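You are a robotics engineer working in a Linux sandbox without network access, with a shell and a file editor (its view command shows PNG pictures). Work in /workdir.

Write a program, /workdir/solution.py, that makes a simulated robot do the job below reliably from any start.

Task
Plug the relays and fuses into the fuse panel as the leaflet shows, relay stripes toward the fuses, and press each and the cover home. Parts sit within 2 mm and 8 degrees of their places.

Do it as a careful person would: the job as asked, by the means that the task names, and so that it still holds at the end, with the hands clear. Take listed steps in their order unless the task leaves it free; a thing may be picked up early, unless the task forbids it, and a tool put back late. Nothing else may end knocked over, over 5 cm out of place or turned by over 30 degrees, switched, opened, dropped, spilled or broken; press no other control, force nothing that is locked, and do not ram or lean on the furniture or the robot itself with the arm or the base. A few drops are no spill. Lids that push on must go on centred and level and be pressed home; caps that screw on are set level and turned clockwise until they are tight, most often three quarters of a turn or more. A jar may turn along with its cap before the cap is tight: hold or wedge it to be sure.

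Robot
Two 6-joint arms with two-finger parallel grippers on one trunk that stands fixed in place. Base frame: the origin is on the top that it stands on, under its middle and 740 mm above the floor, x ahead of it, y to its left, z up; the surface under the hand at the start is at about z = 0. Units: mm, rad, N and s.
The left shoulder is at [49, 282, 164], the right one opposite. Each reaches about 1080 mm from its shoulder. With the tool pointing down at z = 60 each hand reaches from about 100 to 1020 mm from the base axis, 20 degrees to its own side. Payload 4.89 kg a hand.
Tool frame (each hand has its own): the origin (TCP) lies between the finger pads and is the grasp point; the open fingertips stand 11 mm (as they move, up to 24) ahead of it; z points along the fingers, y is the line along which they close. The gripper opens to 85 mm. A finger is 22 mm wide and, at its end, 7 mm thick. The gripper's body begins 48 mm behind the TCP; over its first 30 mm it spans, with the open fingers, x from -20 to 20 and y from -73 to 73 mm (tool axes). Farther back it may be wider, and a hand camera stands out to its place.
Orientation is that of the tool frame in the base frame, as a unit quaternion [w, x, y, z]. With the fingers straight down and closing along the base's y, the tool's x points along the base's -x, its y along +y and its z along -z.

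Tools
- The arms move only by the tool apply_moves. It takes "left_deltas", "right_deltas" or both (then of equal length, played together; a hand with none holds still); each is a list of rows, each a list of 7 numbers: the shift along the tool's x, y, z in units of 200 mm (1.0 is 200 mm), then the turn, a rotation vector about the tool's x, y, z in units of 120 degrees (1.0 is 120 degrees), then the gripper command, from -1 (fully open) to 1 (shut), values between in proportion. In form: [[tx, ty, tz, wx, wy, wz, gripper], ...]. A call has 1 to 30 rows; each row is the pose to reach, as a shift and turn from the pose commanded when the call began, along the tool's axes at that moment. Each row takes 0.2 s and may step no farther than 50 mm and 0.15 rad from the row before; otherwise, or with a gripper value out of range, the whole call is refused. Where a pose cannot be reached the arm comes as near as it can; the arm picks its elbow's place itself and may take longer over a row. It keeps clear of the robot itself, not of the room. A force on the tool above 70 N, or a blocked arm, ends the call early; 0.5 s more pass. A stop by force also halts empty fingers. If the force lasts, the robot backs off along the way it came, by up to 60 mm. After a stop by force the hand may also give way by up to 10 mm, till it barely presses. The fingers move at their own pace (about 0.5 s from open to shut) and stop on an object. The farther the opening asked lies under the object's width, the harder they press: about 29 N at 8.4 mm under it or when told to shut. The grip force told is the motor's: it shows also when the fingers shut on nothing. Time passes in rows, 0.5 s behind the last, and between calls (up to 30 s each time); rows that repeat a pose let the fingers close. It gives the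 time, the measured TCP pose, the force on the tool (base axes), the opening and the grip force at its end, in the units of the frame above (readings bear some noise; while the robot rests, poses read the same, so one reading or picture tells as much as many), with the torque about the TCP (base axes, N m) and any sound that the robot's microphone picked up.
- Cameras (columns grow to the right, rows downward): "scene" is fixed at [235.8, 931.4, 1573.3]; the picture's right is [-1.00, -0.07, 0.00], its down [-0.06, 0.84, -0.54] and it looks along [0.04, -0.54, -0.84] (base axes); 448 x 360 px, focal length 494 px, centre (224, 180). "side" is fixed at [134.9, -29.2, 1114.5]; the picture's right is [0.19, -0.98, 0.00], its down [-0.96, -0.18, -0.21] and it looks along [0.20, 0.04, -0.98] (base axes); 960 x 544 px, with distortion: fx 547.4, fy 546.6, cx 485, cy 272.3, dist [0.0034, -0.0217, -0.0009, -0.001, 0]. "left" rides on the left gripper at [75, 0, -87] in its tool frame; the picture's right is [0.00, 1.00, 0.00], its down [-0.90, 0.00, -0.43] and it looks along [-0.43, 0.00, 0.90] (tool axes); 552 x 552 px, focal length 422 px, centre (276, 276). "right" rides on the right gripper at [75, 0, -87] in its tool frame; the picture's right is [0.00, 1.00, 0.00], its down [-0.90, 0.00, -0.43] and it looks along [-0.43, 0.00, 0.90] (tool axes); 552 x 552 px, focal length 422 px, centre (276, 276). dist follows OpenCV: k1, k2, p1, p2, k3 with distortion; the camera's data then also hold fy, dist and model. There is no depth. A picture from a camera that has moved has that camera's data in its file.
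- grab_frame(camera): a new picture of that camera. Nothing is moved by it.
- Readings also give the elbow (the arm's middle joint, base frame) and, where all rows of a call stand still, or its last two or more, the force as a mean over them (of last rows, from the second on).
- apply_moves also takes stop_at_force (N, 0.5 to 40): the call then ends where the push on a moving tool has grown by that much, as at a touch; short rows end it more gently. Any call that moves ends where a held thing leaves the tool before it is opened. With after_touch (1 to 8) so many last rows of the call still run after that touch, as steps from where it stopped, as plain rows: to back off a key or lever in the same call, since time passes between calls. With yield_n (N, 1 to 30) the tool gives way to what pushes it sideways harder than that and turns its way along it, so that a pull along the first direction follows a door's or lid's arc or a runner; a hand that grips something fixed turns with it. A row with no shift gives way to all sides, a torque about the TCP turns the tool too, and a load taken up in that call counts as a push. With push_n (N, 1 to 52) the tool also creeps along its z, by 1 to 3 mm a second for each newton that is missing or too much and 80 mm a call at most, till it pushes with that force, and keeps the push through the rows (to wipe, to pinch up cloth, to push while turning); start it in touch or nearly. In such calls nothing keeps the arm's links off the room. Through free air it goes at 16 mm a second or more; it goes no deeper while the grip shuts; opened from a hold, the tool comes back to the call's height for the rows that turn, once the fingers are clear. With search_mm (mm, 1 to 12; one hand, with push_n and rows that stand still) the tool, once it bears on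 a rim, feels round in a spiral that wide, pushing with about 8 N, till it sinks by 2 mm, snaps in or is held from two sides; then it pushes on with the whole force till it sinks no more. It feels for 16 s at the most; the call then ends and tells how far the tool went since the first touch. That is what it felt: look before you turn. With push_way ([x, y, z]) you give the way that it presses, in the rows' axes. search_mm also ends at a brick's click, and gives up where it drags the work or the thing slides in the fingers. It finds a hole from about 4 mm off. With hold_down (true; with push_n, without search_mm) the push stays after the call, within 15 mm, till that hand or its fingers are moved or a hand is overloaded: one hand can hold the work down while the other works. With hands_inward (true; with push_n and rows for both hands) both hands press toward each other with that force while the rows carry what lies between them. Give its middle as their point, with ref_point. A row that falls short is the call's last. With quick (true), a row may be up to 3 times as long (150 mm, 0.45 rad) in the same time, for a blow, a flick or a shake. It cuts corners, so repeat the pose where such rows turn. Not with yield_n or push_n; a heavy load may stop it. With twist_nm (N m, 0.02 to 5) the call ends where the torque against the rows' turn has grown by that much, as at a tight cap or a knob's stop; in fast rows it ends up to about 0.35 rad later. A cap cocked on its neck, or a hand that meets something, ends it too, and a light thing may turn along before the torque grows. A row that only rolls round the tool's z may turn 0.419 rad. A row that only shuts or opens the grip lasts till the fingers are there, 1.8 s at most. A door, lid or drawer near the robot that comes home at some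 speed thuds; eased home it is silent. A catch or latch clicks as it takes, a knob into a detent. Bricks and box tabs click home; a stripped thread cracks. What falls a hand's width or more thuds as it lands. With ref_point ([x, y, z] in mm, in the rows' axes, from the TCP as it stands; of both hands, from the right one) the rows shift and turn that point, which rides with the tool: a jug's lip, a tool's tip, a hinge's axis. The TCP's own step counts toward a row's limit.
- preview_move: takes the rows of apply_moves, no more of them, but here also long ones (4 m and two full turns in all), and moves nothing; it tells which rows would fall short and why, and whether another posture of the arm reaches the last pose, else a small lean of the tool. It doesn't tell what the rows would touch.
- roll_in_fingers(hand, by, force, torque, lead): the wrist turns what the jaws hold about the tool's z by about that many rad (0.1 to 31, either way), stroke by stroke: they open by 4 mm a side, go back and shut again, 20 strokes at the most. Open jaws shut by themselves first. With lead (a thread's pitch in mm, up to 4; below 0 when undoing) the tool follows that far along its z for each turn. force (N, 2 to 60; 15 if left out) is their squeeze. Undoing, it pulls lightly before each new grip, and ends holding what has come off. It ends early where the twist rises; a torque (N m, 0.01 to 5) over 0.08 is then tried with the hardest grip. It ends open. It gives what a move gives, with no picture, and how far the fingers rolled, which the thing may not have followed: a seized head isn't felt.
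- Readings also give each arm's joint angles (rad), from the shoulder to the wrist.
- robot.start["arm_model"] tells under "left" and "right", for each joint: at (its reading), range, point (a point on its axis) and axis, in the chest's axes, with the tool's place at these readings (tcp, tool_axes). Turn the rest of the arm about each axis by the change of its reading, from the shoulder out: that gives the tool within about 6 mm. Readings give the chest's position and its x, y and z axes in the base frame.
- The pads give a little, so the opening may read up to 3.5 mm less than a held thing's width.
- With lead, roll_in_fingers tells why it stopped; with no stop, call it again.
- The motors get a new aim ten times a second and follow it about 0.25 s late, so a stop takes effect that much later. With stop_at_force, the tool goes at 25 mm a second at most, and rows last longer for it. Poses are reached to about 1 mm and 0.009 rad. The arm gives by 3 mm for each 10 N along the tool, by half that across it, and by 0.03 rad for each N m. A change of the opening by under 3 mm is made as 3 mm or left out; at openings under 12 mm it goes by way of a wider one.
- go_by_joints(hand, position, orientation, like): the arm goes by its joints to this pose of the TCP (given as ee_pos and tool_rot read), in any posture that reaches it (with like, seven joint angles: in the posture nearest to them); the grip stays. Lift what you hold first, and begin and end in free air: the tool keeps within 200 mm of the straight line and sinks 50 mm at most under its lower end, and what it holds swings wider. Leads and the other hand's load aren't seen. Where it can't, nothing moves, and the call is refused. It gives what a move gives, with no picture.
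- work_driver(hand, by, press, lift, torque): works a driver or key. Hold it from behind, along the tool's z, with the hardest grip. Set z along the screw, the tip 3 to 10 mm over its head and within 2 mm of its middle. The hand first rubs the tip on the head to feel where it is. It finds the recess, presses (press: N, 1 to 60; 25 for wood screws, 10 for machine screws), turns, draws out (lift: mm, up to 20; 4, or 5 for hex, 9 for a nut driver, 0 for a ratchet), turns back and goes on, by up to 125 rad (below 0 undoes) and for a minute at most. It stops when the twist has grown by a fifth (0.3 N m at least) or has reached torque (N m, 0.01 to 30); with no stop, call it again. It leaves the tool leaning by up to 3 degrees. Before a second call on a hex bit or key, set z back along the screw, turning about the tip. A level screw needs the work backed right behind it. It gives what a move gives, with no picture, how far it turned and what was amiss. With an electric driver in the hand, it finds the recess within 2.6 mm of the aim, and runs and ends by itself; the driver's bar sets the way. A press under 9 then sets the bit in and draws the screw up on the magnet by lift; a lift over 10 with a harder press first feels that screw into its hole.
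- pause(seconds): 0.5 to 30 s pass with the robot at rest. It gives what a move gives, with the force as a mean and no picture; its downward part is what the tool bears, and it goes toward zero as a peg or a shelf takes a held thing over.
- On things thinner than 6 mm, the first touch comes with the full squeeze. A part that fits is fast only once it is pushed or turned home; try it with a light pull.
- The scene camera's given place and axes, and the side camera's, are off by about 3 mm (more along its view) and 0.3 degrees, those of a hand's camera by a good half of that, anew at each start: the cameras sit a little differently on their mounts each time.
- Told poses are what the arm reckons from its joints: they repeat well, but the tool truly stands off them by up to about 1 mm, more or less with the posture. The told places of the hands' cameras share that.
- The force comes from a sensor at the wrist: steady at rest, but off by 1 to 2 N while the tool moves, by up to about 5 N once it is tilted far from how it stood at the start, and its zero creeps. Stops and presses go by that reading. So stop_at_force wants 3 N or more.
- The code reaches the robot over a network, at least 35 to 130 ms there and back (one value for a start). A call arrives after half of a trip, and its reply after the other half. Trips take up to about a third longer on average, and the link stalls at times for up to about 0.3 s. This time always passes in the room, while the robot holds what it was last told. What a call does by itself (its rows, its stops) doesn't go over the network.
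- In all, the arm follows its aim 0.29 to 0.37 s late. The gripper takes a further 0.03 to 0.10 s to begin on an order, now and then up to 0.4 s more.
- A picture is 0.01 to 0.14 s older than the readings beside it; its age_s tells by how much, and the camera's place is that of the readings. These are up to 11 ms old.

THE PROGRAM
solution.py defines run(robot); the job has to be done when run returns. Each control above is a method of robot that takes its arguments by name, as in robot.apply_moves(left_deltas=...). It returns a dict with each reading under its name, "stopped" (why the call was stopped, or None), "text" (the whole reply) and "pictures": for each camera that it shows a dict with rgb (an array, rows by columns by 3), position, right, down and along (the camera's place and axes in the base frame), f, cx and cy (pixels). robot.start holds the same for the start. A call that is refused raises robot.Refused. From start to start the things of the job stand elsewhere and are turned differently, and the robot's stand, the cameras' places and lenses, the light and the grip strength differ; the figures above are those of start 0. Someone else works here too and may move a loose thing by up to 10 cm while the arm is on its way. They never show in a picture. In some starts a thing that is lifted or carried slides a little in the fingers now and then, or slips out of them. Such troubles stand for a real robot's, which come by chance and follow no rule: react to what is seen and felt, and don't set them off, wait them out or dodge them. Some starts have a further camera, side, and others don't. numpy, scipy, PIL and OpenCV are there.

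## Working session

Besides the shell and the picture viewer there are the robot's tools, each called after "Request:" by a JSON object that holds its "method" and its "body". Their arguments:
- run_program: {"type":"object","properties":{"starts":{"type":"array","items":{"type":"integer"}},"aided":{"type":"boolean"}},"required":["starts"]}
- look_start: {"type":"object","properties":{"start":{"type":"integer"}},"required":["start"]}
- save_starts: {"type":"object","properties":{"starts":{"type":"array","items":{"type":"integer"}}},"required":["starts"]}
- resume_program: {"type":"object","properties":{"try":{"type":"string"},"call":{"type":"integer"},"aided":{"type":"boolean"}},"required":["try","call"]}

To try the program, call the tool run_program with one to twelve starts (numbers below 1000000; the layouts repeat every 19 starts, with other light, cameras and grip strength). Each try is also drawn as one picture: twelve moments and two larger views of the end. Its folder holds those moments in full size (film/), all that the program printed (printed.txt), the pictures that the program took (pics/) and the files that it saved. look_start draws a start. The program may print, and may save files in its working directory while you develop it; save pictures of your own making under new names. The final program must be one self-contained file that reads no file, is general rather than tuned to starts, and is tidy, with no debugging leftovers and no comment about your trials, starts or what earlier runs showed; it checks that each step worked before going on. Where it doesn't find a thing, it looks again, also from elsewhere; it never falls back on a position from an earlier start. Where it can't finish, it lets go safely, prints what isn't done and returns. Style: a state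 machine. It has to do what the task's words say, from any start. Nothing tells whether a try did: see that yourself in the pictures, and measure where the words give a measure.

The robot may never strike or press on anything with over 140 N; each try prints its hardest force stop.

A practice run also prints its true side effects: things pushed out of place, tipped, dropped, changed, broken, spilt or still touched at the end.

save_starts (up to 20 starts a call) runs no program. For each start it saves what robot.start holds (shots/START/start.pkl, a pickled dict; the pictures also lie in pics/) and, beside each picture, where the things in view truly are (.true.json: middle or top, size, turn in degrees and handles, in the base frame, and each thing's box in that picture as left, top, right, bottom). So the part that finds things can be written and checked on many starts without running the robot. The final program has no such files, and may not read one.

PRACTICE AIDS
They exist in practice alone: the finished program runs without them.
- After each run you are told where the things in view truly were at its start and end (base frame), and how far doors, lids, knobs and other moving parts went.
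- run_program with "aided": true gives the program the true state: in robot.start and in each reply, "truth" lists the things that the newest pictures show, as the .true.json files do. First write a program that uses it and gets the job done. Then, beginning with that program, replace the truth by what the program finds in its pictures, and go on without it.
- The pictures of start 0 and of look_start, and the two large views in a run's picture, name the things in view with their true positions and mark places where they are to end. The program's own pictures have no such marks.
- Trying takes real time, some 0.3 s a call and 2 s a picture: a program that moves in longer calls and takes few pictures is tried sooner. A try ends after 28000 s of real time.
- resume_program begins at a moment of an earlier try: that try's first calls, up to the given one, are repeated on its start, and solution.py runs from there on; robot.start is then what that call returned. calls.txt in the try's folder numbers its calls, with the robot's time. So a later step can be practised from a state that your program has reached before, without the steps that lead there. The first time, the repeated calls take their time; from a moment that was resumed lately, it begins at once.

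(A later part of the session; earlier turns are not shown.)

```bash
cd /workdir; cat src/c_*.py src/d_*.py src/e_*.py
```

```text
# --------------------------------------------------------------------------------------
# The robot's body: kinematics and room to move
# --------------------------------------------------------------------------------------

UPPER_ARM, FOREARM, WRIST_SIDEWAYS, WRIST_AHEAD, WRIST_TO_TCP = 425.0, 392.2, 133.3, 99.7, 242.0
FINGERS_DOWN = np.diag([-1.0, 1.0, -1.0, 1.0])
CAMERA_PITCH = 25.5 * DEG
CAMERA_ON_TOOL = shift((75, 0, -87)) @ turn(Y, -CAMERA_PITCH) @ turn(Z, 90 * DEG)
WIDE_OPEN = 85.0
PAD_HALF_WIDTH = 11.0
# Distance behind the fingertip, and the finger's thickness and half width there.
FINGER_PROFILE = [(0, 7.5, 11), (3, 8.5, 11), (6, 10, 11), (12, 12.5, 11), (19, 15, 11),
                  (26, 18.5, 11), (36, 25, 14), (47, 33, 19)]
POST = [Box.spanning((-44, -44, 0), (44, 44, 70)), Box.spanning((-95, -34, 60), (38, 34, 110)),
        Box.spanning((-20, -25, 84), (77, 25, 114)), Box.spanning((-500, -25, 100), (25, 25, 1200))]
# Joint angles that keep an idle arm high and its shoulder turned one of three ways.
PARKINGS = [np.array([swing, -0.15, 1.2, 1.05, math.pi / 2, 0.0]) for swing in (-0.6, -1.4, 0.15)]
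READY = np.array([0.0, -0.1, 1.8, 1.7, math.pi / 2, 0.0])


def fingertip(gap):
    """How far the fingertips stand ahead of the TCP at this opening."""
    return math.sqrt(57.5 ** 2 - (gap / 2 - 5.7) ** 2) - 33.7


def finger_points(gap):
    rows = [(across * half, side * (gap / 2 + depth), fingertip(gap) - back)
            for back, thickness, half in FINGER_PROFILE for depth in (0, thickness)
            for across in (-1, -0.5, 0, 0.5, 1) for side in (-1, 1)
            if (back < 10 or across in (-1, 0, 1)) and (depth or back < 40)]
    return np.array(rows)


def hand_spheres(gap):
    """The gripper behind its fingers as spheres (x, y, z, radius) in the tool's frame."""
    rows = [(0, y, -62, 22) for y in (-54, -27, 0, 27, 54)]
    rows += [(0, side * (gap / 2 + 15), -40, 19) for side in (-1, 1)]
    rows += [(0, 0, z, 40) for z in (-100, -125, -150)]
    rows += [(50, 0, -112, 18)] + [(x, y, -98, 21) for x in (72, 90) for y in (-10, 10)]
    rows += [(-45, y, z, 13) for y in (-10, 10) for z in (-88, -108)]
    return np.array(rows, float)


def sphere_gaps(a, b):
    """The least gap between two sets of spheres, for each entry of the stack."""
    first, second = a[..., :3], b[..., :3]
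    squares = (dot(first, first)[..., :, None] + dot(second, second)[..., None, :]
               - 2 * first @ np.swapaxes(second, -1, -2))
    return (np.sqrt(np.maximum(squares, 0)) - a[..., :, None, 3] - b[..., None, :, 3]).min(axis=(-2, -1))


class Chain:
    """The six joints of one arm."""

    def __init__(self, name, start):
        model = start["arm_model"][name]
        self.side = 1.0 if name == "left" else -1.0
        self.base = np.array(start["chest position"]) + model["point"][0]
        self.limits = np.delete(np.array(model["range"]), 2, axis=0)

    def links(self, q):
        """The elbow, the wrist's root, the sideways axis, the wrist's axis and the tool's pose."""
        swing = turn(Z, -self.side * q[..., 0])
        ahead, sideways = swing[..., :3, 0], -self.side * swing[..., :3, 1]
        slopes = np.cumsum(q[..., 1:3], axis=-1)[..., None]
        limbs = np.sin(slopes) * ahead[..., None, :] + np.cos(slopes) * Z
        elbow = self.base + UPPER_ARM * limbs[..., 0, :]
        root = elbow + FOREARM * limbs[..., 1, :]
        wrist = swing @ turn(Y, q[..., 1] + q[..., 2] - q[..., 3])
        tool = (wrist @ turn(X, self.side * (q[..., 4] - math.pi / 2))
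                @ turn(Z, self.side * q[..., 5]) @ FINGERS_DOWN)
        tool[..., :3, 3] = (root + WRIST_SIDEWAYS * sideways + WRIST_AHEAD * wrist[..., :3, 0]
                            + WRIST_TO_TCP * tool[..., :3, 2])
        return elbow, root, sideways, wrist[..., :3, 0], tool

    def tool(self, q):
        return self.links(q)[-1]

    def solve(self, tool):
        """Joint angles for tool poses, and whether each is within comfortable reach."""
        along = tool[..., :3, 2]
        centre = origin_of(tool) - WRIST_TO_TCP * along - self.base
        radius = length(centre[..., :2])
        yaw = heading(centre) + self.side * np.arcsin(np.minimum(WRIST_SIDEWAYS / radius, 1))
        swing = turn(Z, yaw)
        ahead, left = swing[..., :3, 0], swing[..., :3, 1]
        axis = unit(np.cross(along, left))
        pitch = np.arctan2(-axis[..., 2], dot(axis, ahead))
        root = centre - WRIST_AHEAD * axis
        out, up = dot(root, ahead), root[..., 2]
        cosine = (out ** 2 + up ** 2 - UPPER_ARM ** 2 - FOREARM ** 2) / (2 * UPPER_ARM * FOREARM)
        bend = np.arccos(np.clip(cosine, -1, 1))
        lean = np.arctan2(out, up) - np.arctan2(FOREARM * np.sin(bend), UPPER_ARM + FOREARM * np.cos(bend))
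        tip = np.arccos(np.clip(-self.side * dot(along, left), -1, 1))
        rest = inverse(swing @ turn(Y, pitch) @ turn(X, self.side * (tip - math.pi / 2))) @ tool @ FINGERS_DOWN
        q = np.stack([-self.side * yaw, lean, bend, lean + bend - pitch, tip,
                      self.side * heading(rest[..., :3, 0])], axis=-1)
        inside = (q > self.limits[:, 0] + 0.06) & (q < self.limits[:, 1] - 0.06)
        return q, inside.all(axis=-1) & (radius > 175) & (np.abs(bend - 1.55) < 1.2) & (np.sin(tip) > 0.3)

    def foot(self):
        return np.array([(*self.base[:2], z, r) for z, r in ((20, 78), (100, 63), (180, 63))])

    def spheres(self, q, gap):
        """The shoulder with the upper arm, the forearm, the wrist and the hand, as spheres."""
        elbow, root, sideways, axis, tool = self.links(q)
        base = np.broadcast_to(self.base, elbow.shape)
        corner = root + WRIST_SIDEWAYS * sideways
        centre, along = corner + WRIST_AHEAD * axis, tool[..., :3, 2]

        def rod(start, end, count, radius):
            centres = np.moveaxis(np.linspace(start, end, count), 0, -2)
            return np.concatenate([centres, np.full(centres.shape[:-1] + (1,), radius)], axis=-1)

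        upper = [rod(base + 90 * sideways, base + 155 * sideways, 2, 64),
                 rod(base + 138 * sideways, elbow + 138 * sideways, 8, 57)]
        fore = [rod(elbow + 15 * sideways, elbow + 155 * sideways, 3, 64), rod(elbow, root, 8, 46)]
        wrist = [rod(root - 10 * sideways, corner, 4, 44), rod(corner + 50 * axis, centre, 2, 44),
                 rod(centre - 20 * along, centre + 70 * along, 3, 44)]
        hand = hand_spheres(gap)
        radii = np.broadcast_to(hand[:, 3:], elbow.shape[:-1] + hand[:, 3:].shape)
        hand = [placed(tool, hand[:, :3]), radii]
        return [np.concatenate(group, axis=-2) for group in (upper, fore, wrist)] + [np.concatenate(hand, -1)]

    def whole(self, q, gap):
        """All that moves, fingers included, as one set of spheres."""
        tool = self.tool(q)
        tips = placed(tool, grid([0], (-gap / 2 - 8, gap / 2 + 8), (-15, 10)))
        tips = np.concatenate([tips, np.full(tips.shape[:-1] + (1,), 18.0)], axis=-1)
        return np.concatenate(self.spheres(q, gap) + [tips], axis=-2)


@dataclass
class Room:
    """What an arm has to keep clear of: boxes, and the other arm in one of some postures."""
    boxes: list
    postures: list
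    self_margin: float

    HAND_MARGIN, ARM_MARGIN = 2.0, 10.0

    def clearance(self, chain, tools, gap, load=None, on_table=False):
        """The room to spare at each tool pose, far below zero where it is out of reach.

        The load is given as points in the tool's frame. With on_table, the fingers and the
        load may come right down to the table.
        """
        q, reached = chain.solve(tools)
        spare = np.full(reached.shape, -1000.0)
        if not reached.any():
            return spare
        q, tools = q[reached], tools[reached]
        upper, fore, wrist, hand = chain.spheres(q, gap)
        fine = finger_points(gap) if load is None else np.vstack([finger_points(gap), load])
        points = placed(tools, fine)
        arm = np.concatenate([upper, fore, wrist], axis=-2)
        lowest = points[..., 2].min(axis=-1)
        least = np.where(lowest > -0.5, 100.0, lowest) if on_table else lowest
        for spheres, margin in ((hand, self.HAND_MARGIN), (arm, self.ARM_MARGIN)):
            least = np.minimum(least, (spheres[..., 2] - spheres[..., 3]).min(axis=-1) - margin)
        reach = length(fine).max()
        for box in POST + self.boxes:
            distance = box.distance(origin_of(tools))
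            near = distance < reach + 40
            if near.any():
                least[near] = np.minimum(least[near], box.distance(points[near]).min(axis=-1))
            for spheres, margin, extent in ((hand, self.HAND_MARGIN, 230), (arm, self.ARM_MARGIN, 2000)):
                near = (distance < extent) & ((spheres[..., 2] - spheres[..., 3]).min(axis=-1)
                                              < box.corners()[:, 2].max() + 40)
                if near.any():
                    gaps = box.distance(spheres[near, :, :3]) - spheres[near, :, 3]
                    least[near] = np.minimum(least[near], gaps.min(axis=-1) - margin)
        tips = np.concatenate([points[:, ::7], np.zeros(points[:, ::7].shape[:-1] + (1,))], axis=-1)
        grip = np.concatenate([hand, tips], axis=-2)
        ends = np.concatenate([grip, wrist], axis=-2)
        clear = least > -5
        grip, ends, whole = grip[clear], ends[clear], np.concatenate([grip, arm], axis=-2)[clear]
        others = np.max([sphere_gaps(whole, posture) for posture in self.postures], axis=0)
        gaps = [sphere_gaps(ends, upper[clear]), sphere_gaps(ends, chain.foot()), sphere_gaps(grip, fore[clear]),
                others + 0.25 * self.self_margin]
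        gaps += [(box.distance(whole[..., :3]) - whole[..., 3]).min(axis=-1) + 0.25 * self.self_margin for box in POST]
        least[clear] = np.minimum(least[clear], np.min(gaps, axis=0) - self.self_margin)
        spare[reached] = least
        return spare

    def route(self, chain, start, goal, gap, load=None):
        """A dense path of tool poses from start to goal that stays as low as it can, or None."""
        ends = np.array([start, goal])
        spares = self.clearance(chain, ends, gap, load)
        if spares[1] < 0:
            return None
        detours = [[]] + [[chain.tool(q)] for q in [READY] + PARKINGS]
        for detour, lift, straight in itertools.product(detours, (0, 20, 45, 80, 140, 220), (True, False)):
            stops = [start, raised(start, lift), *detour, raised(goal, lift), goal]
            path = np.concatenate([sweep(chain, a, b, straight) for a, b in zip(stops, stops[1:])])
            if np.abs(np.diff(chain.solve(path)[0], axis=0)).max() > 0.4:
                continue
            # The margin grows from what the ends leave to its full size.
            away = length((origin_of(path)[:, None] - origin_of(ends))[..., :2])
            margins = np.minimum((spares - 1 + 0.08 * away).min(axis=1), 12)
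            if all((self.clearance(chain, path[::step], gap, load) >= margins[::step]).all() for step in (6, 1)):
                return path
        return None


def sweep(chain, start, goal, straight):
    """Poses that turn as the joints would, along a line or along the joints' own arc."""
    ends = chain.solve(np.array([start, goal]))[0]
    count = 2 + int(max(apart(start, goal)[0] / 12, np.abs(ends[1] - ends[0]).sum() / 0.05))
    poses = chain.tool(np.linspace(*ends, count))
    line = np.linspace(origin_of(start), origin_of(goal), count)
    kept = slice(0, 3) if straight else slice(2, 3)
    poses[:, kept, 3] = line[:, kept]
    poses[0], poses[-1] = start, goal
    return poses


def view_poses(target, distance, tilts, bearings):
    """Tool poses whose camera looks at the target, tilted from straight down toward a bearing."""
    tilt, bearing = grid(tilts, bearings).T
    tools = turn(Z, bearing) @ turn(Y, CAMERA_PITCH - tilt) @ FINGERS_DOWN
    cameras = tools @ CAMERA_ON_TOOL
    return shift(target - distance * cameras[:, :3, 2] - origin_of(cameras)) @ tools


# --------------------------------------------------------------------------------------
# Driving one arm
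# --------------------------------------------------------------------------------------

class Arm:
    """Turns tool poses into rows of apply_moves and keeps the newest readings."""

    MAX_ROWS, ROW_LENGTH, ROW_TURN = 24, 42.0, 0.125

    def __init__(self, robot, name):
        self.robot, self.name = robot, name
        self.chain = Chain(name, robot.start)
        self.reply = robot.start
        self.aim = self.pose
        self.opening = WIDE_OPEN
        self.camera_error = np.zeros(6)

    @property
    def pose(self):
        w, x, y, z = self.reply[self.name + "_tool_rot"]
        return pose_of(Rotation.from_quat([x, y, z, w]).as_matrix(), self.reply[self.name + "_ee_pos"])

    @property
    def joints(self):
        return np.delete(self.reply[self.name + "_joint angles"], 2)

    @property
    def gap(self):
        return self.reply[self.name + "_finger_gap"]

    @property
    def force(self):
        return np.array(self.reply[self.name + "_force"])

    def heard(self, *sounds):
        return any(line.startswith("heard") and sound in line
                   for line in self.reply["text"].splitlines() for sound in sounds)

    def send(self, poses, **options):
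        """One call through these poses. Tells whether it ran to its end."""
        steps = inverse(self.aim) @ np.array(poses)
        grip = np.full((len(steps), 1), 1 - 2 * self.opening / WIDE_OPEN)
        rows = np.hstack([origin_of(steps) / 200, turn_vector(steps) / (120 * DEG), grip])
        self.reply = self.robot.apply_moves(**{self.name + "_deltas": rows.tolist()}, **options)
        ended = not self.reply["stopped"]
        distance, angle = apart(poses[-1], self.pose)
        # The commanded pose is not told: track it, and draw it toward the readings.
        trusted = ended and "push_n" not in options and distance < 1.6 and angle < 0.02
        self.aim = between(poses[-1], self.pose, 0.3 if trusted else 1.0)
        return ended

    def follow(self, path):
        """Runs along a dense path in as few rows as the limits allow."""
        rows, last = [], self.aim
        for here, ahead in zip(path, [*path[1:], None]):
            if ahead is None:
                rows += [here, here]
                break
            distance, angle = apart(last, ahead)
            corner = apart(here, ahead)[0] < 1e-6 < apart(last, here)[0]
            if corner or distance > self.ROW_LENGTH or angle > self.ROW_TURN:
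                rows += [here] * (2 if corner else 1)
                last = here
        while rows:
            batch, rows = rows[:self.MAX_ROWS - 2], rows[self.MAX_ROWS - 2:]
            if not self.send([between(self.aim, batch[0], 0.5), *batch, batch[-1]]):
                return False
        return apart(path[-1], self.pose)[0] < 8

    def line(self, goal, step=25.0, rest=1, **options):
        """Goes straight to a pose nearby, in rows of about that length."""
        distance, angle = apart(self.aim, goal)
        count = min(max(1, math.ceil(max(distance / step, angle / 0.1))), self.MAX_ROWS - rest)
        return self.send(between(self.aim, goal, [*np.arange(1, count + 1) / count] + [1] * rest), **options)

    def grip(self, opening):
        self.opening = opening
        self.send([self.aim] * 3)


# --------------------------------------------------------------------------------------
# Pictures
# --------------------------------------------------------------------------------------

# Each tone is a line through the plane of log(red / green) and log(blue / green), both taken
# relative to the table's, with a tolerance and a range of log brightness. Glare moves a colour
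# along its line toward grey.
TONES = {
    "blue": ([(-0.15, 0.42), (-0.3, 0.57), (-0.65, 0.79), (-1.0, 0.9)], 0.05, (-9, 9)),
    "green": ([(-0.2, -0.02), (-0.5, -0.22), (-0.9, -0.47), (-1.5, -0.7)], 0.02, (-9, 9)),
    "yellow": ([(0.03, -0.2), (0.07, -0.5), (0.12, -2.0)], 0.015, (-9, 9)),
    "orange": ([(0.19, -0.02), (0.38, -0.27), (0.5, -0.7), (0.62, -1.7)], 0.015, (-9, 9)),
    "red": ([(0.3, 0.13), (0.8, 0.09), (1.6, -0.06)], 0.02, (-9, 9)),
    "black": ([(-0.025, 0.11), (-0.035, 0.16)], 0.03, (-9, -0.38)),
    "dark": ([(0.03, -0.04), (-0.035, 0.16)], 0.04, (-9, -1.15)),
    "white": ([(-0.03, 0.08), (-0.04, 0.11)], 0.022, (-0.45, 9)),
    "metal": ([(-0.04, 0.11), (-0.07, 0.19)], 0.03, (-0.7, 9)),
    "wood": ([(0.12, -0.11), (0.22, -0.33), (0.3, -0.5)], 0.015, (-9, 9)),
    "grey": ([(-0.04, 0.14), (-0.08, 0.22)], 0.035, (-1.2, 9)),
    "smoke": ([(-0.02, -0.005), (-0.05, 0.04)], 0.025, (-1.3, 9)),
    "table": ([(-0.012, 0.018), (0.035, -0.05)], 0.025, (-0.9, 9)),
}
FAR = 5000.0


def ramp(value, start, end):
    return np.clip((value - start) / (end - start), 0, 1)


def log_colours(rgb):
    """The two log colour ratios and the log brightness of each pixel."""
    logs = np.log(cv2.GaussianBlur(rgb.astype(np.float32), (0, 0), 0.9) + 8)
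    return logs[..., ::2] - logs[..., 1:2], logs.mean(axis=-1)


def table_colour(shots):
    """The colour ratios and the brightness of the table as one camera shows it."""
    samples = np.vstack([np.dstack(log_colours(shot["rgb"]))[:330:6, ::6].reshape(-1, 3) for shot in shots])
    samples = samples[(length(samples[:, :2] - (0.05, -0.12)) < 0.22) & (samples[:, 2] > 4.0)]
    colour = np.median(samples, axis=0)
    for radius in (0.12, 0.08, 0.05, 0.04, 0.03):
        colour = np.median(samples[length(samples[:, :2] - colour[:2]) < radius], axis=0)
    return colour


def entry_depth(box, eye, rays):
    """How far along each ray a box begins, FAR where the ray misses it."""
    start = (eye - origin_of(box.pose)) @ box.pose[:3, :3]
    way = rays @ box.pose[:3, :3]
    way = np.where(np.abs(way) < 1e-9, 1e-9, way)
    near, far = (-box.half * np.sign(way) - start) / way, (box.half * np.sign(way) - start) / way
    near, far = near.max(axis=-1), far.min(axis=-1)
    return np.where((near < far) & (near > 0), near, FAR)


def blocked(eye, points, spheres):
    """Whether one of the spheres lies between the eye and each point."""
    rays, centres = points - eye, spheres[:, :3] - eye
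    depth = unit(rays) @ centres.T
    tangent = dot(centres, centres) - spheres[:, 3] ** 2
    return ((depth > 0) & (depth < length(rays)[:, None]) & (tangent > 0) & (depth ** 2 > tangent)).any(axis=-1)


def in_frame(cameras, points):
    """Whether points lie in the part of a hand camera's picture that the open fingers leave free."""
    local = placed(inverse(cameras), points)
    u, v = np.moveaxis(local[..., :2] / np.maximum(local[..., 2:], 1.0), -1, 0)
    return (np.abs(u) < 0.6) & (v > -0.6) & ((v < 0.13) | (np.abs(u) < 0.26) & (v < 0.5))


def sample(image, pixels, border=0.0):
    """The image's values at pixel positions (n, m, 2)."""
    return cv2.remap(image, (pixels - 0.5).astype(np.float32), None, cv2.INTER_LINEAR,
                     borderMode=cv2.BORDER_CONSTANT, borderValue=border)


class Picture:
    """A hand camera's picture, with what the robot and known things hide in it."""

    def __init__(self, shot, colour, camera_error, gap, robot_spheres):
        self.rgb, self.focal, self.centre = shot["rgb"], shot["f"], np.array([shot["cx"], shot["cy"]])
        axes = Rotation.from_matrix(np.array([shot["right"], shot["down"], shot["along"]]).T).as_matrix()
        self.told = pose_of(axes, shot["position"])
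        self.camera = nudged(self.told, camera_error)
        self.chroma, self.light = log_colours(self.rgb)
        self.chroma -= colour[:2]
        table = length(self.chroma) < 0.04
        self.light -= np.median(self.light[table]) if table.mean() > 0.08 else colour[2]
        self.layers = {}
        self.robot_depth = self.depth = self.draw_robot(gap, robot_spheres)
        self.hide([])

    @property
    def eye(self):
        return origin_of(self.camera)

    def pixels(self, local):
        return self.centre + self.focal * local[..., :2] / np.maximum(local[..., 2:], 1.0)

    def project(self, points):
        local = placed(inverse(self.camera), points)
        return self.pixels(local), local[..., 2]

    def draw_robot(self, gap, spheres):
        depth = np.full(self.light.shape, FAR, np.float32)
        centres, depths = self.project(spheres[:, :3])
        for index in np.argsort(-depths):
            radius, distance = spheres[index, 3], depths[index]
            if distance > 1.2 * radius:
                size = self.focal * radius / math.sqrt(distance ** 2 - radius ** 2)
                cv2.circle(depth, np.int32(centres[index]), int(size), float(distance - radius / 2), -1)
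        for side in (-1, 1):
            finger = np.vstack([finger_points(gap), grid((-20, 20), (side * gap / 2, side * 75), (-35, -60))])
            finger = placed(inverse(CAMERA_ON_TOOL), finger[finger[:, 1] * side > 0])
            hull = cv2.convexHull(np.int32(self.pixels(finger)))
            cv2.fillConvexPoly(depth, hull, 0.0)
            cv2.polylines(depth, [hull], True, 0.0, 7)
        depth[-22:] = 0
        return depth

    def hide(self, things):
        """Notes how far one can see at each pixel, with these things in the way."""
        self.depth = self.robot_depth.copy()
        size = np.array(self.light.shape[::-1])
        for box in POST + [box for thing in things for box in thing.boxes()]:
            corners, depths = self.project(box.corners())
            if depths.max() < 1:
                continue
            low, high = (corners.min(axis=0), corners.max(axis=0) + 1) if depths.min() > 1 else (0 * size, size)
            (left, top), (right, bottom) = np.clip([low, high], 0, size).astype(int)
            if right > left + 2 and bottom > top + 2:
                pixels = np.dstack(np.meshgrid(np.arange(left + 1, right, 2), np.arange(top + 1, bottom, 2)))
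                rays = np.dstack([(pixels - self.centre) / self.focal, np.ones(pixels.shape[:2])])
                depth = entry_depth(box, self.eye, rays @ self.camera[:3, :3].T).astype(np.float32)
                window = self.depth[top:bottom, left:right]
                np.minimum(window, cv2.resize(depth, window.shape[::-1], interpolation=cv2.INTER_NEAREST), window)

    def shows(self, points, slack=4.0):
        """Whether each of the points (n, m, 3) is in plain view."""
        pixels, depths = self.project(points)
        return sample(self.depth, pixels) > np.maximum(depths - slack, 1.0)

    def tone(self, name):
        """How well each pixel matches a tone, from 0 to 1."""
        if name not in self.layers:
            line, tolerance, (darkest, brightest) = TONES[name]
            line = np.array(line, np.float32)
            chroma = cv2.GaussianBlur(self.chroma, (0, 0), 1.5) if name in ("white", "smoke") else self.chroma
            u, v = cv2.split(chroma)
            miss = np.inf
            for start, way in zip(line, np.diff(line, axis=0)):
                share = np.clip(((u - start[0]) * way[0] + (v - start[1]) * way[1]) / (way @ way), 0, 1)
                nearest = start[0] + share * way[0], start[1] + share * way[1]
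                spread = tolerance + 0.1 * cv2.magnitude(*nearest)
                miss = np.minimum(miss, cv2.magnitude(u - nearest[0], v - nearest[1]) / spread)
            self.layers[name] = (np.exp(-0.25 * miss ** 2 - 0.04 * miss ** 4)
                                 * ramp(self.light, darkest - 0.2, darkest + 0.1)
                                 * ramp(self.light, brightest + 0.25, brightest - 0.1)).astype(np.float32)
            if name == "black":
                self.layers[name] = np.maximum(self.layers[name], self.tone("dark"))
            if name == "smoke":
                self.layers[name] *= ramp(self.table_light() - self.light, 0.08, 0.3)
        return self.layers[name]

    def table_light(self):
        """The brightness of the bare table around each pixel."""
        bare = cv2.erode(np.where(self.tone("table") > 0.6, self.light, -0.5), np.ones((5, 5), np.uint8))
        return cv2.blur(cv2.dilate(bare, np.ones((71, 71), np.uint8)), (41, 41))

    def edges(self):
        """The structure tensor, scaled so that every clear edge answers with about 1."""
        if "edges" not in self.layers:
            channels = np.dstack([self.light, 0.8 * self.chroma])
            du, dv = (cv2.Sobel(channels, cv2.CV_32F, *order, scale=0.125) for order in ((1, 0), (0, 1)))
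            tensor = np.dstack([dot(du, du), dot(du, dv), dot(dv, dv)])
            strongest = cv2.dilate(np.sqrt(tensor[..., 0] + tensor[..., 2]), np.ones((5, 5), np.uint8))
            self.layers["edges"] = tensor / (cv2.blur(strongest, (3, 3))[..., None] + 0.02) ** 2
        return self.layers["edges"]
```

```bash
cd /workdir; cat src/f_*.py src/g_*.py
```

```text
# --------------------------------------------------------------------------------------
# Fitting the things' shapes to pictures
# --------------------------------------------------------------------------------------

PIN_PLACES = [(8.4, 0), (-7.7, 0), (0, 8.4), (0, -8.4)]
# The middle and the half sizes of each slot in the panel's top.
SLOTS = np.array([(FUSE_ROW + x, home_on_panel("fuse", n)[1, 3], 5.3, 1.8) for n in range(8) for x in (-8.2, 8.2)]
                 + [(RELAY_ROW + x, home_on_panel("relay", n)[1, 3] + y, *((1.6, 4.35) if x > 0 else (4.35, 1.6)))
                    for n in range(5) for x, y in PIN_PLACES])


class Figure:
    """What a thing looks like: a box of one tone, and marks of other tones on or near it."""

    def __init__(self, box, tone=None, marks=(), spacing=5.0, fringe=1.6, black_base=False):
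        self.box, self.tone, self.marks, self.fringe, self.black_base = box, tone, marks, fringe, black_base
        counts = np.clip(np.round(2 * box.half / spacing), 2, 9).astype(int)
        steps = [((np.arange(n) + 0.5) * 2 / n - 1) for n in counts]
        faces, edges = [], []
        for axis, sign in itertools.product(range(3), (-1, 1)):
            spots = grid(*[[sign] if other == axis else steps[other][::2] - steps[other][::2].mean()
                           for other in range(3)])
            area = np.prod(np.delete(box.half, axis)) / len(spots)
            faces += [(*spot * box.half, *sign * area * np.eye(3)[axis]) for spot in spots]
        for axis, first, second in itertools.product(range(3), (-1, 1), (-1, 1)):
            along, a, b = np.roll(np.eye(3), -axis, axis=0)
            edges += [(*(step * along + first * a + second * b) * box.half,
                       *along * box.half[axis] / counts[axis], *first * a, *second * b) for step in steps[axis]]
        self.face_points, self.face_areas = np.hsplit(np.array(faces), 2)
        self.edge_points, self.edge_steps, *self.edge_normals = np.hsplit(np.array(edges), 4)

    def agreement(self, picture, poses, colour, unseen):
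        """How well the thing at each pose explains a picture, from 0 to about 0.9.

        What is hidden counts as unseen. White shows only where it faces up: elsewhere it
        takes on the table's colour.
        """
        local = inverse(picture.camera) @ poses @ self.box.pose
        eye = origin_of(inverse(local))[:, None]
        body = picture.tone(self.tone or colour)

        def mean(values, weights, pixels, points):
            seen = sample(picture.depth, pixels) > np.maximum(points[..., 2] - 4, 1)
            values = np.where(seen, values, unseen)
            return (np.sum(values * weights, axis=1) + 1e-3 * unseen) / (np.sum(weights, axis=1) + 1e-3)

        def toned(normals):
            up = dot(poses[:, None, 2, :3], unit(normals)) > (0.55 if colour == "white" else -2)
            return up & ~((normals[:, 2] < 0) & self.black_base & (colour != "black"))

        points = placed(local, self.face_points)
        pixels = picture.pixels(points)
        facing = np.maximum(dot(unit(eye - self.face_points), self.face_areas), 0) * toned(self.face_areas)
        fill = mean(sample(body, pixels), facing, pixels, points)

        points = placed(local, self.edge_points)
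        pixels = picture.pixels(points)
        step = picture.pixels(placed(local, self.edge_points + self.edge_steps)) - pixels
        extent, normal = length(step), unit(step[..., ::-1] * (1, -1))
        first, second = (dot(eye - self.edge_points, normals) > 0 for normals in self.edge_normals)
        sides = first & toned(self.edge_normals[0]), second & toned(self.edge_normals[1])
        outward = np.where(sides[0][..., None], *self.edge_normals[::-1])
        normal *= np.sign(dot(normal, picture.pixels(placed(local, self.edge_points + outward)) - pixels))[..., None]
        reach = normal * (self.fringe * picture.focal / np.maximum(points[..., 2:], 1.0))
        outline = mean(sample(body, pixels - reach) - sample(body, pixels + reach),
                       extent * (sides[0] ^ sides[1]), pixels, points)
        tensor = sample(picture.edges(), pixels)
        across = dot(tensor, np.dstack([normal[..., 0] ** 2, 2 * normal.prod(axis=-1), normal[..., 1] ** 2]))
        edges = mean(np.sqrt(np.maximum(across, 0)), extent * ((first ^ second) + 0.4 * (first & second)),
                     pixels, points)

        marks = []
        for tone, spots in self.marks:
            spots = placed(inverse(self.box.pose), spots)
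            way = eye - spots
            way = np.where(np.abs(way) < 1e-6, 1e-6, way)
            near, far = ((sign * np.sign(way) * self.box.half - spots) / way for sign in (-1, 1))
            behind = (near.max(axis=-1) < far.min(axis=-1)) & (far.min(axis=-1) > 0)
            points = placed(local, spots)
            pixels = picture.pixels(points)
            marks.append(mean(np.where(behind, 0.5, sample(picture.tone(tone), pixels)),
                              np.where(behind, 0.3, 1.0), pixels, points))
        return 0.22 * fill + 0.28 * outline + 0.3 * edges + 0.2 * (np.mean(marks, axis=0) if marks else edges)


FIGURES = {
    "fuse": Figure(Box.spanning((-13.7, -4, -22), (13.7, 4, 0)), spacing=4.0, marks=[
        ("metal", grid((-10.2, -6.2, 6.2, 10.2), [0], (-24.5, -27.5, -30.5)))]),
    "relay": Figure(Box.spanning((-13.8, -13.8, -27), (13.8, 13.8, 0)), black_base=True, marks=[
        ("metal", np.array([(x, y, z) for x, y in PIN_PLACES for z in (-30.5, -33.5, -36.5)])),
        ("black", np.vstack([grid((-9, 0, 9), (-14.2, 14.2), [-26.6]), grid((-14.2, 14.2), (-9, 0, 9), [-26.6]),
                             grid((-11, -7, 7, 11), (-11, 11), [-27.7])]))]),
    "cover": Figure(SHAPES["cover"][0], "smoke", spacing=12.0, fringe=3.0),
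    "panel": Figure(SHAPES["panel"][0], "grey", spacing=12.0, fringe=3.0, marks=[
        ("black", np.c_[SLOTS[:, :2], np.full(len(SLOTS), 0.1)]),
        ("white", grid((7.5, 14.5), (np.arange(5) - 2) * RELAY_PITCH, [0.1]))]),
    "relay block": Figure(SHAPES["relay block"][0], "wood", spacing=12.0, fringe=3.0),
    "fuse block": Figure(SHAPES["fuse block"][0], "wood", spacing=12.0, fringe=3.0),
    "leaflet": Figure(LEAFLET_BOARD, "white", spacing=20.0, fringe=5.0),
}
RANDOM = np.random.default_rng(0)


class Fitter:
    """Searches for the pose of one thing that agrees best with some pictures."""

    def __init__(self, kind, colour, pictures):
        self.figure, self.colour, self.pictures = FIGURES[kind], colour, pictures
        self.pivot = origin_of(self.figure.box.pose)

    def score(self, poses, unseen=0.4):
        chunks = np.array_split(poses, 1 + len(poses) // 1500)
        return np.concatenate([np.mean([self.figure.agreement(picture, chunk, self.colour, unseen)
                                        for picture in self.pictures], axis=0) for chunk in chunks])

    def best(self, poses, count):
        return poses[np.argsort(-self.score(poses))[:count]]

    def climb(self, poses, spread, rounds=9, brood=40, axes=np.eye(3)):
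        """Improves each pose by ever smaller random shifts and turns; returns the best and its score.

        The spread gives the first size of the three shifts and the three turns along the axes.
        """
        def varied(twists):
            middles = placed(poses, self.pivot[None])
            return (shift(middles + twists[..., :3] @ axes.T) @ turn(twists[..., 3:] @ axes.T)
                    @ shift(-middles) @ poses[:, None])

        for number, scale in enumerate(np.geomspace(1, 0.08, rounds)):
            twists = RANDOM.normal(size=(len(poses), brood // 2, 6)) * scale * np.array(spread)
            twists = np.concatenate([twists, -twists], axis=1)
            scores = self.score(varied(twists).reshape(-1, 4, 4)).reshape(len(poses), -1)
            weights = np.exp(-np.argsort(np.argsort(-scores)) / (0.06 * brood))[..., None]
            poses = varied(np.sum(twists * weights, axis=1, keepdims=True) / weights.sum(axis=1, keepdims=True))[:, 0]
            if number >= 2:
                poses = self.best(poses, (len(poses) + 1) // 2)
        scores = self.score(poses)
        return poses[scores.argmax()], scores.max()

    def evidence(self, pose):
        """The score of what is in view at a pose, lowered where that is little."""
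        low, high = (self.score(pose[None], unseen)[0] for unseen in (0.0, 1.0))
        return low / (0.1 + 0.9 * (1 + low - high))


# --------------------------------------------------------------------------------------
# Finding things
# --------------------------------------------------------------------------------------

ON_THE_LEVEL = np.array([1.0, 1.0, 0.0, 0.0, 0.0, 1.0])


class TopView:
    """The table from above, put together from pictures."""

    CELL = 3.0
    POINTS = np.dstack(np.meshgrid(np.arange(-170, 860, CELL), np.arange(-780, 780, CELL), indexing="ij"))

    def __init__(self, pictures):
        self.pictures, self.lookups = pictures, {}

    def tone(self, name, height):
        """The mean of a tone at that height over the pictures that show each cell."""
        if height not in self.lookups:
            points = np.dstack([self.POINTS, np.full(self.POINTS.shape[:2], height)])
            self.lookups[height] = [(picture.project(points)[0].astype(np.float32), picture.shows(points))
                                    for picture in self.pictures]
        total, count = np.zeros((2,) + self.POINTS.shape[:2], np.float32)
        for picture, (pixels, shown) in zip(self.pictures, self.lookups[height]):
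            total += shown * sample(picture.tone(name), pixels)
            count += shown
        return total / (count + 0.05)

    def spots(self, name, height, half, count, things):
        """Places (x, y, yaw) on the table where a patch of that tone and size stands out most."""
        tone = self.tone(name, height)
        for panel in (thing for thing in things if thing.kind == "panel"):
            tone *= TABLE.moved(panel.pose).distance(np.dstack([self.POINTS, np.full(tone.shape, -10)])) < 0
        size = int((math.hypot(*half) + 15) / self.CELL)
        offsets = np.dstack(np.mgrid[-size:size + 1, -size:size + 1]) * self.CELL
        yaws = np.arange(0, 180, 180 if half[0] == half[1] else 5) * DEG
        answers = []
        for yaw in yaws:
            excess = (np.abs(offsets @ turn(Z, yaw)[:2, :2]) - half).max(axis=-1)
            inside, ring = excess < 0, (excess > 5) & (excess < 14)
            answers.append(cv2.filter2D(tone, -1, np.float32(inside / inside.sum() - 0.8 * ring / ring.sum())))
        answer, yaw = np.max(answers, axis=0), yaws[np.argmax(answers, axis=0)]
        found = []
        while len(found) < count and answer.max() > 0.08:
            cell = np.unravel_index(answer.argmax(), answer.shape)
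            found.append((*self.POINTS[cell], yaw[cell]))
            answer[length(self.POINTS - self.POINTS[cell]) < 2.2 * min(half)] = 0
        return found


def showing(pictures, point, radius, count):
    """The pictures that show the surroundings of a point best."""
    points = (point + radius * grid((-1, 0, 1), (-1, 0, 1), [0]))[None]
    shares = np.array([picture.shows(points, radius).mean() for picture in pictures])
    merits = shares - np.array([length(picture.eye - point) for picture in pictures]) / 1500
    return [pictures[index] for index in np.argsort(-merits)[:count] if shares[index] > 0.4 * shares.max() > 0]


def find_leaflet(pictures):
    fitter = Fitter("leaflet", "", pictures)
    seeds = fitter.best(upright(*grid(np.arange(440, 800, 20), np.arange(-300, 301, 30), [0]).T), 6)
    pose = fitter.climb(seeds, ON_THE_LEVEL * (15, 15, 0, 0, 0, 0.05), brood=24)[0]
    return Thing("leaflet", pose)


def find_large(kind, view, things):
    """Candidates for the panel, a block or the cover, each with its score."""
    figure, found = FIGURES[kind], []
    top = PANEL_TOP if kind == "panel" else 0.0
    for x, y, yaw in view.spots(figure.tone, 20, figure.box.half[:2], 5 if kind == "cover" else 2, things):
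        pictures = showing(view.pictures, np.array([x, y, 20]), 50, 4)
        if pictures:
            seeds = upright(x, y, yaw + np.array([0, 0, math.pi, math.pi]), top)
            pose, score = Fitter(kind, "", pictures).climb(seeds, ON_THE_LEVEL * (4, 4, 0, 0, 0, 0.04), rounds=11)
            if not intrudes(Thing(kind, pose), things):
                found.append((score, Thing(kind, pose)))
    return found


def fit_resting(fitter, kind, attitude, centre, floor, reach=4):
    steps = range(-reach, reach + 1, 4)
    x, y, yaw = grid(steps, steps, np.arange(0, 360, 5 if kind == "cover" else 15) * DEG).T
    seeds = fitter.best(at_rest(kind, attitude, centre[0] + x, centre[1] + y, yaw, floor), 5)
    return fitter.climb(seeds, ON_THE_LEVEL * (2, 2, 0, 0, 0, 0.04 if kind == "cover" else 0.1), brood=24)


def fit_tumbled(fitter, centre):
    """Fits a part in any attitude and at any height, on the first picture's ray through a point."""
    count = 2400
    way = fitter.pictures[0].eye - centre
    centres = centre + way * ((RANDOM.uniform(4, 62, count) - centre[2]) / way[2])[:, None]
    seeds = (pose_of(Rotation.random(count, RANDOM).as_matrix(), centres + RANDOM.normal(0, 2.5, (count, 3)))
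             @ shift(-fitter.pivot))
    pose = fitter.climb(fitter.best(seeds, 24), (3, 3, 4, 0.25, 0.25, 0.25), rounds=12)[0]
    # A body looks much the same when turned by quarters; the pins tell which way it is.
    return fitter.climb(fitter.best(quarter_turns(pose, fitter.pivot), 8), (1.5, 1.5, 2, 0.1, 0.1, 0.1), rounds=12)


def quarter_turns(pose, pivot):
    return pose @ shift(pivot) @ pose_of(Rotation.create_group("O").as_matrix()) @ shift(-pivot)


def intrudes(thing, others):
    """Whether a thing's body would reach into another thing."""
    body = thing.boxes()[0]
    points = placed(body.pose, grid(*[(-1, 0, 1)] * 3) * body.half)
    return any(box.distance(points).min() < -5 for other in others for box in other.boxes())


def find_parts(kind, colour, view, things):
    """Candidates for the parts of one kind and colour, each with its score."""
    found, searches = [], [(colour, LYING[kind])]
    if kind == "relay":
        searches.append(("black", STANDING[kind][0]))
    for (tone, attitude), floor in itertools.product(searches, (0, 23)):
        height = floor + 1.7 * attitude[1]
        for x, y, _ in view.spots(tone, height, (11, 11), 6, things):
            centre = np.array([x, y, height])
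            under, pictures = floor_under(centre, things), showing(view.pictures, centre, 12, 3)
            if pictures and (under > 0) == (floor > 0):
                fitter = Fitter(kind, colour, pictures)
                part = Thing(kind, fit_resting(fitter, kind, attitude, centre, under)[0], colour)
                if not intrudes(part, things):
                    found.append((fitter.evidence(part.pose), part))
    return found


def find_loose(kind, colour, view, things):
    return find_large(kind, view, things) if kind == "cover" else find_parts(kind, colour, view, things)


def choose(candidates, names, least):
    """The best candidates that fill the list of names, no two of them in one place."""
    chosen, names = [], list(names)
    for score, thing in sorted(candidates, key=lambda candidate: -candidate[0]):
        if (score > least and thing.name in names
                and all(length(thing.centre - other.centre) > 21 for other in chosen)):
            chosen.append(thing)
            names.remove(thing.name)
    return chosen




# --------------------------------------------------------------------------------------
# Measuring things from close by
# --------------------------------------------------------------------------------------

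def rectified(picture, pose, low, high, cell):
    """The brightness on a patch of a frame's x-y plane, where it is in view, and its points."""
    spots = np.dstack(np.meshgrid(*(np.arange(a, b + cell / 2, cell) for a, b in zip(low, high)), indexing="ij"))
    points = placed(pose, np.dstack([spots, np.zeros(spots.shape[:2])]))
    return sample(picture.light, picture.project(points)[0]), picture.shows(points, 8), spots


def sight_slots(picture, panel):
    """The numbers of the slots that a picture shows clearly, and their pixel positions."""
    cell, search, low = 0.25, 24, np.array([-56, -122])
    light, shown, spots = rectified(picture, panel, low, -low, cell)
    dark = cv2.morphologyEx(light, cv2.MORPH_BLACKHAT, np.ones((25, 25), np.uint8)) * shown

    def window(slot, margin=0.0, offset=0):
        first, last = (np.round((slot[:2] + sign * (slot[2:] + margin) - low) / cell).astype(int) + offset
                       for sign in (-1, 1))
        return slice(first[0], last[0] + 1), slice(first[1], last[1] + 1)

    pattern = np.zeros_like(dark)
    for slot in SLOTS:
        pattern[window(slot)] = 1
    pattern = (pattern - cv2.blur(pattern, (17, 17)))[search:-search, search:-search]
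    answer = cv2.matchTemplate(dark, pattern, cv2.TM_CCORR)
    offset = np.array(np.unravel_index(answer.argmax(), answer.shape)) - search
    numbers, middles = [], []
    for number, slot in enumerate(SLOTS):
        around = window(slot, 1.5, offset)
        contrast = np.percentile(dark[around], 85)
        weights = ramp(dark[around] / (contrast + 1e-6), 0.35, 0.65).ravel()
        if shown[around].all() and contrast > 0.2 and 0.6 < weights.sum() * cell ** 2 / (4 * slot[2] * slot[3]) < 1.4:
            numbers.append(number)
            middles.append((*weights @ spots[around].reshape(-1, 2) / weights.sum(), 0))
    return numbers, picture.project(placed(panel, np.reshape(middles, (-1, 3))))[0]


def measure_panel(pictures, panel):
    """The panel's pose and the error of the camera's mounting, from the slots in one hand's pictures."""
    sightings = [(picture, *sight_slots(picture, panel)) for picture in pictures]
    sightings = [sighting for sighting in sightings if len(sighting[1]) >= 10]
    if len(sightings) < 3:
        return None
    spreads = np.r_[10, 10, 0.05, [1.2] * 3, [0.003] * 3, [0.35] * 3 * len(sightings)]

    def residuals(scaled):
        values = scaled * spreads
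        slots = placed(panel @ upright(*values[:3]), np.c_[SLOTS[:, :2], np.zeros(len(SLOTS))])
        misses = [picture.pixels(placed(inverse(shift(sway) @ nudged(picture.told, values[3:9])), slots[numbers])) - pixels
                  for (picture, numbers, pixels), sway in zip(sightings, values[9:].reshape(-1, 3))]
        misses = np.concatenate(misses).ravel() / 0.5
        return np.r_[misses / (1 + (misses / 2) ** 2) ** 0.25, scaled]

    values = least_squares(residuals, np.zeros(len(spreads))).x * spreads
    return panel @ upright(*values[:3]), values[3:9]


def examine(thing, pictures, others):
    """Fits a thing afresh around its place, in whatever attitude it has. Returns it and the evidence."""
    kind, centre = thing.kind, thing.centre
    fitter = Fitter(kind, thing.colour, pictures)
    floor = floor_under(centre, others)
    fits = [fit_resting(fitter, kind, attitude, centre, floor, 8) for attitude in [LYING[kind]] + STANDING[kind]]
    pose, score = max(fits, key=lambda fit: fit[1])
    fits = [fitter.climb(np.array([pose] * 2), (1.5, 1.5, 2, 0.12, 0.12, 0.06), rounds=12)]
    if fits[0][1] < 0.66 and kind != "cover":
        fits.append(fit_tumbled(fitter, centre))
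    tumbled, better = max(fits, key=lambda fit: fit[1])
    distance, angle = apart(pose @ shift(fitter.pivot), tumbled @ shift(fitter.pivot))
    if better > score + 0.045 and (distance > 3.5 or angle > 0.15):
        pose = tumbled
    found = Thing(kind, pose, thing.colour, facing_known=True)
    if kind != "fuse":
        found = face_relay(found, fitter) if kind == "relay" else face_cover(found, pictures)
    return found, fitter.evidence(found.pose)


def refit(thing, pictures):
    """The pose of a thing that may have been pushed a little, and the evidence for it."""
    fitter = Fitter(thing.kind, thing.colour, pictures)
    spread = ON_THE_LEVEL * (2, 2, 0, 0, 0, 1.2 / fitter.figure.box.half.max())
    pose = fitter.climb(np.array([thing.pose] * 2), spread)[0]
    return pose, fitter.evidence(pose)


def face_cover(cover, pictures):
    """Turns the cover's pose so that its label, seen as print or as a dark patch, is at -x."""
    poses, signs = cover.pose @ turn(Z, [0, math.pi]), np.zeros(2)
    for (side, pose), picture in itertools.product(enumerate(poses), pictures):
        light, shown, _ = rectified(picture, pose @ frame(Z, -X, (-21, 0, 0)), (10, -50), (19, 50), 0.5)
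        if abs(unit(picture.eye - cover.centre) @ pose[:3, 0]) > 0.3 and shown.mean() > 0.9:
            levels = [np.median(light[:, first:first + 12]) for first in (20, 48, 140, 168)]
            busy = [np.median(np.abs(np.diff(light[:, a:b])).mean(axis=1)) for a, b in ((64, 136), (0, 32), (168, 200))]
            signs[side] += min(abs(levels[0] - levels[1]), abs(levels[2] - levels[3])) + 3 * max(busy[0] - max(busy[1:]), 0)
    return Thing("cover", poses[signs.argmax()], facing_known=bool(signs.max() > 0.02 + 2 * signs.min()))


def stripe_contrast(pose, colour, picture):
    """How clearly a picture shows the stripe where a relay at that pose has it; NaN if that side is out of view."""
    if unit(picture.eye - origin_of(pose)) @ pose[:3, 2] < 0.3:
        return np.nan
    light, shown, _ = rectified(picture, pose, (-14.5, -8), (-4.5, 8), 0.5)
    if shown.mean() < 0.85:
        return np.nan
    light = -light if colour == "white" else light
    ridge = np.minimum(light[6:-6] - light[:-12], light[6:-6] - light[12:])
    return np.percentile(ridge, 20, axis=1).max()


def face_relay(relay, fitter):
    """Turns a relay's pose by quarters till its pins and its stripe are where the pictures show them."""
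    poses = quarter_turns(relay.pose, fitter.pivot)
    contrasts = np.fmax.reduce([[stripe_contrast(pose, relay.colour, picture) for pose in poses]
                                for picture in fitter.pictures])
    merits = fitter.score(poses) + np.nan_to_num(0.3 * ramp(contrasts, 0.04, 0.3) - 0.08)
    # Most relays lie with the stripe upright, so that is the guess where nothing tells.
    best = np.argmax(merits + 0.01 * poses[:, 2, 1])
    rival = np.nanmax(np.r_[np.delete(contrasts, best), 0])
    return Thing("relay", poses[best], relay.colour, facing_known=bool(contrasts[best] > max(0.14, 1.8 * rival)))
```

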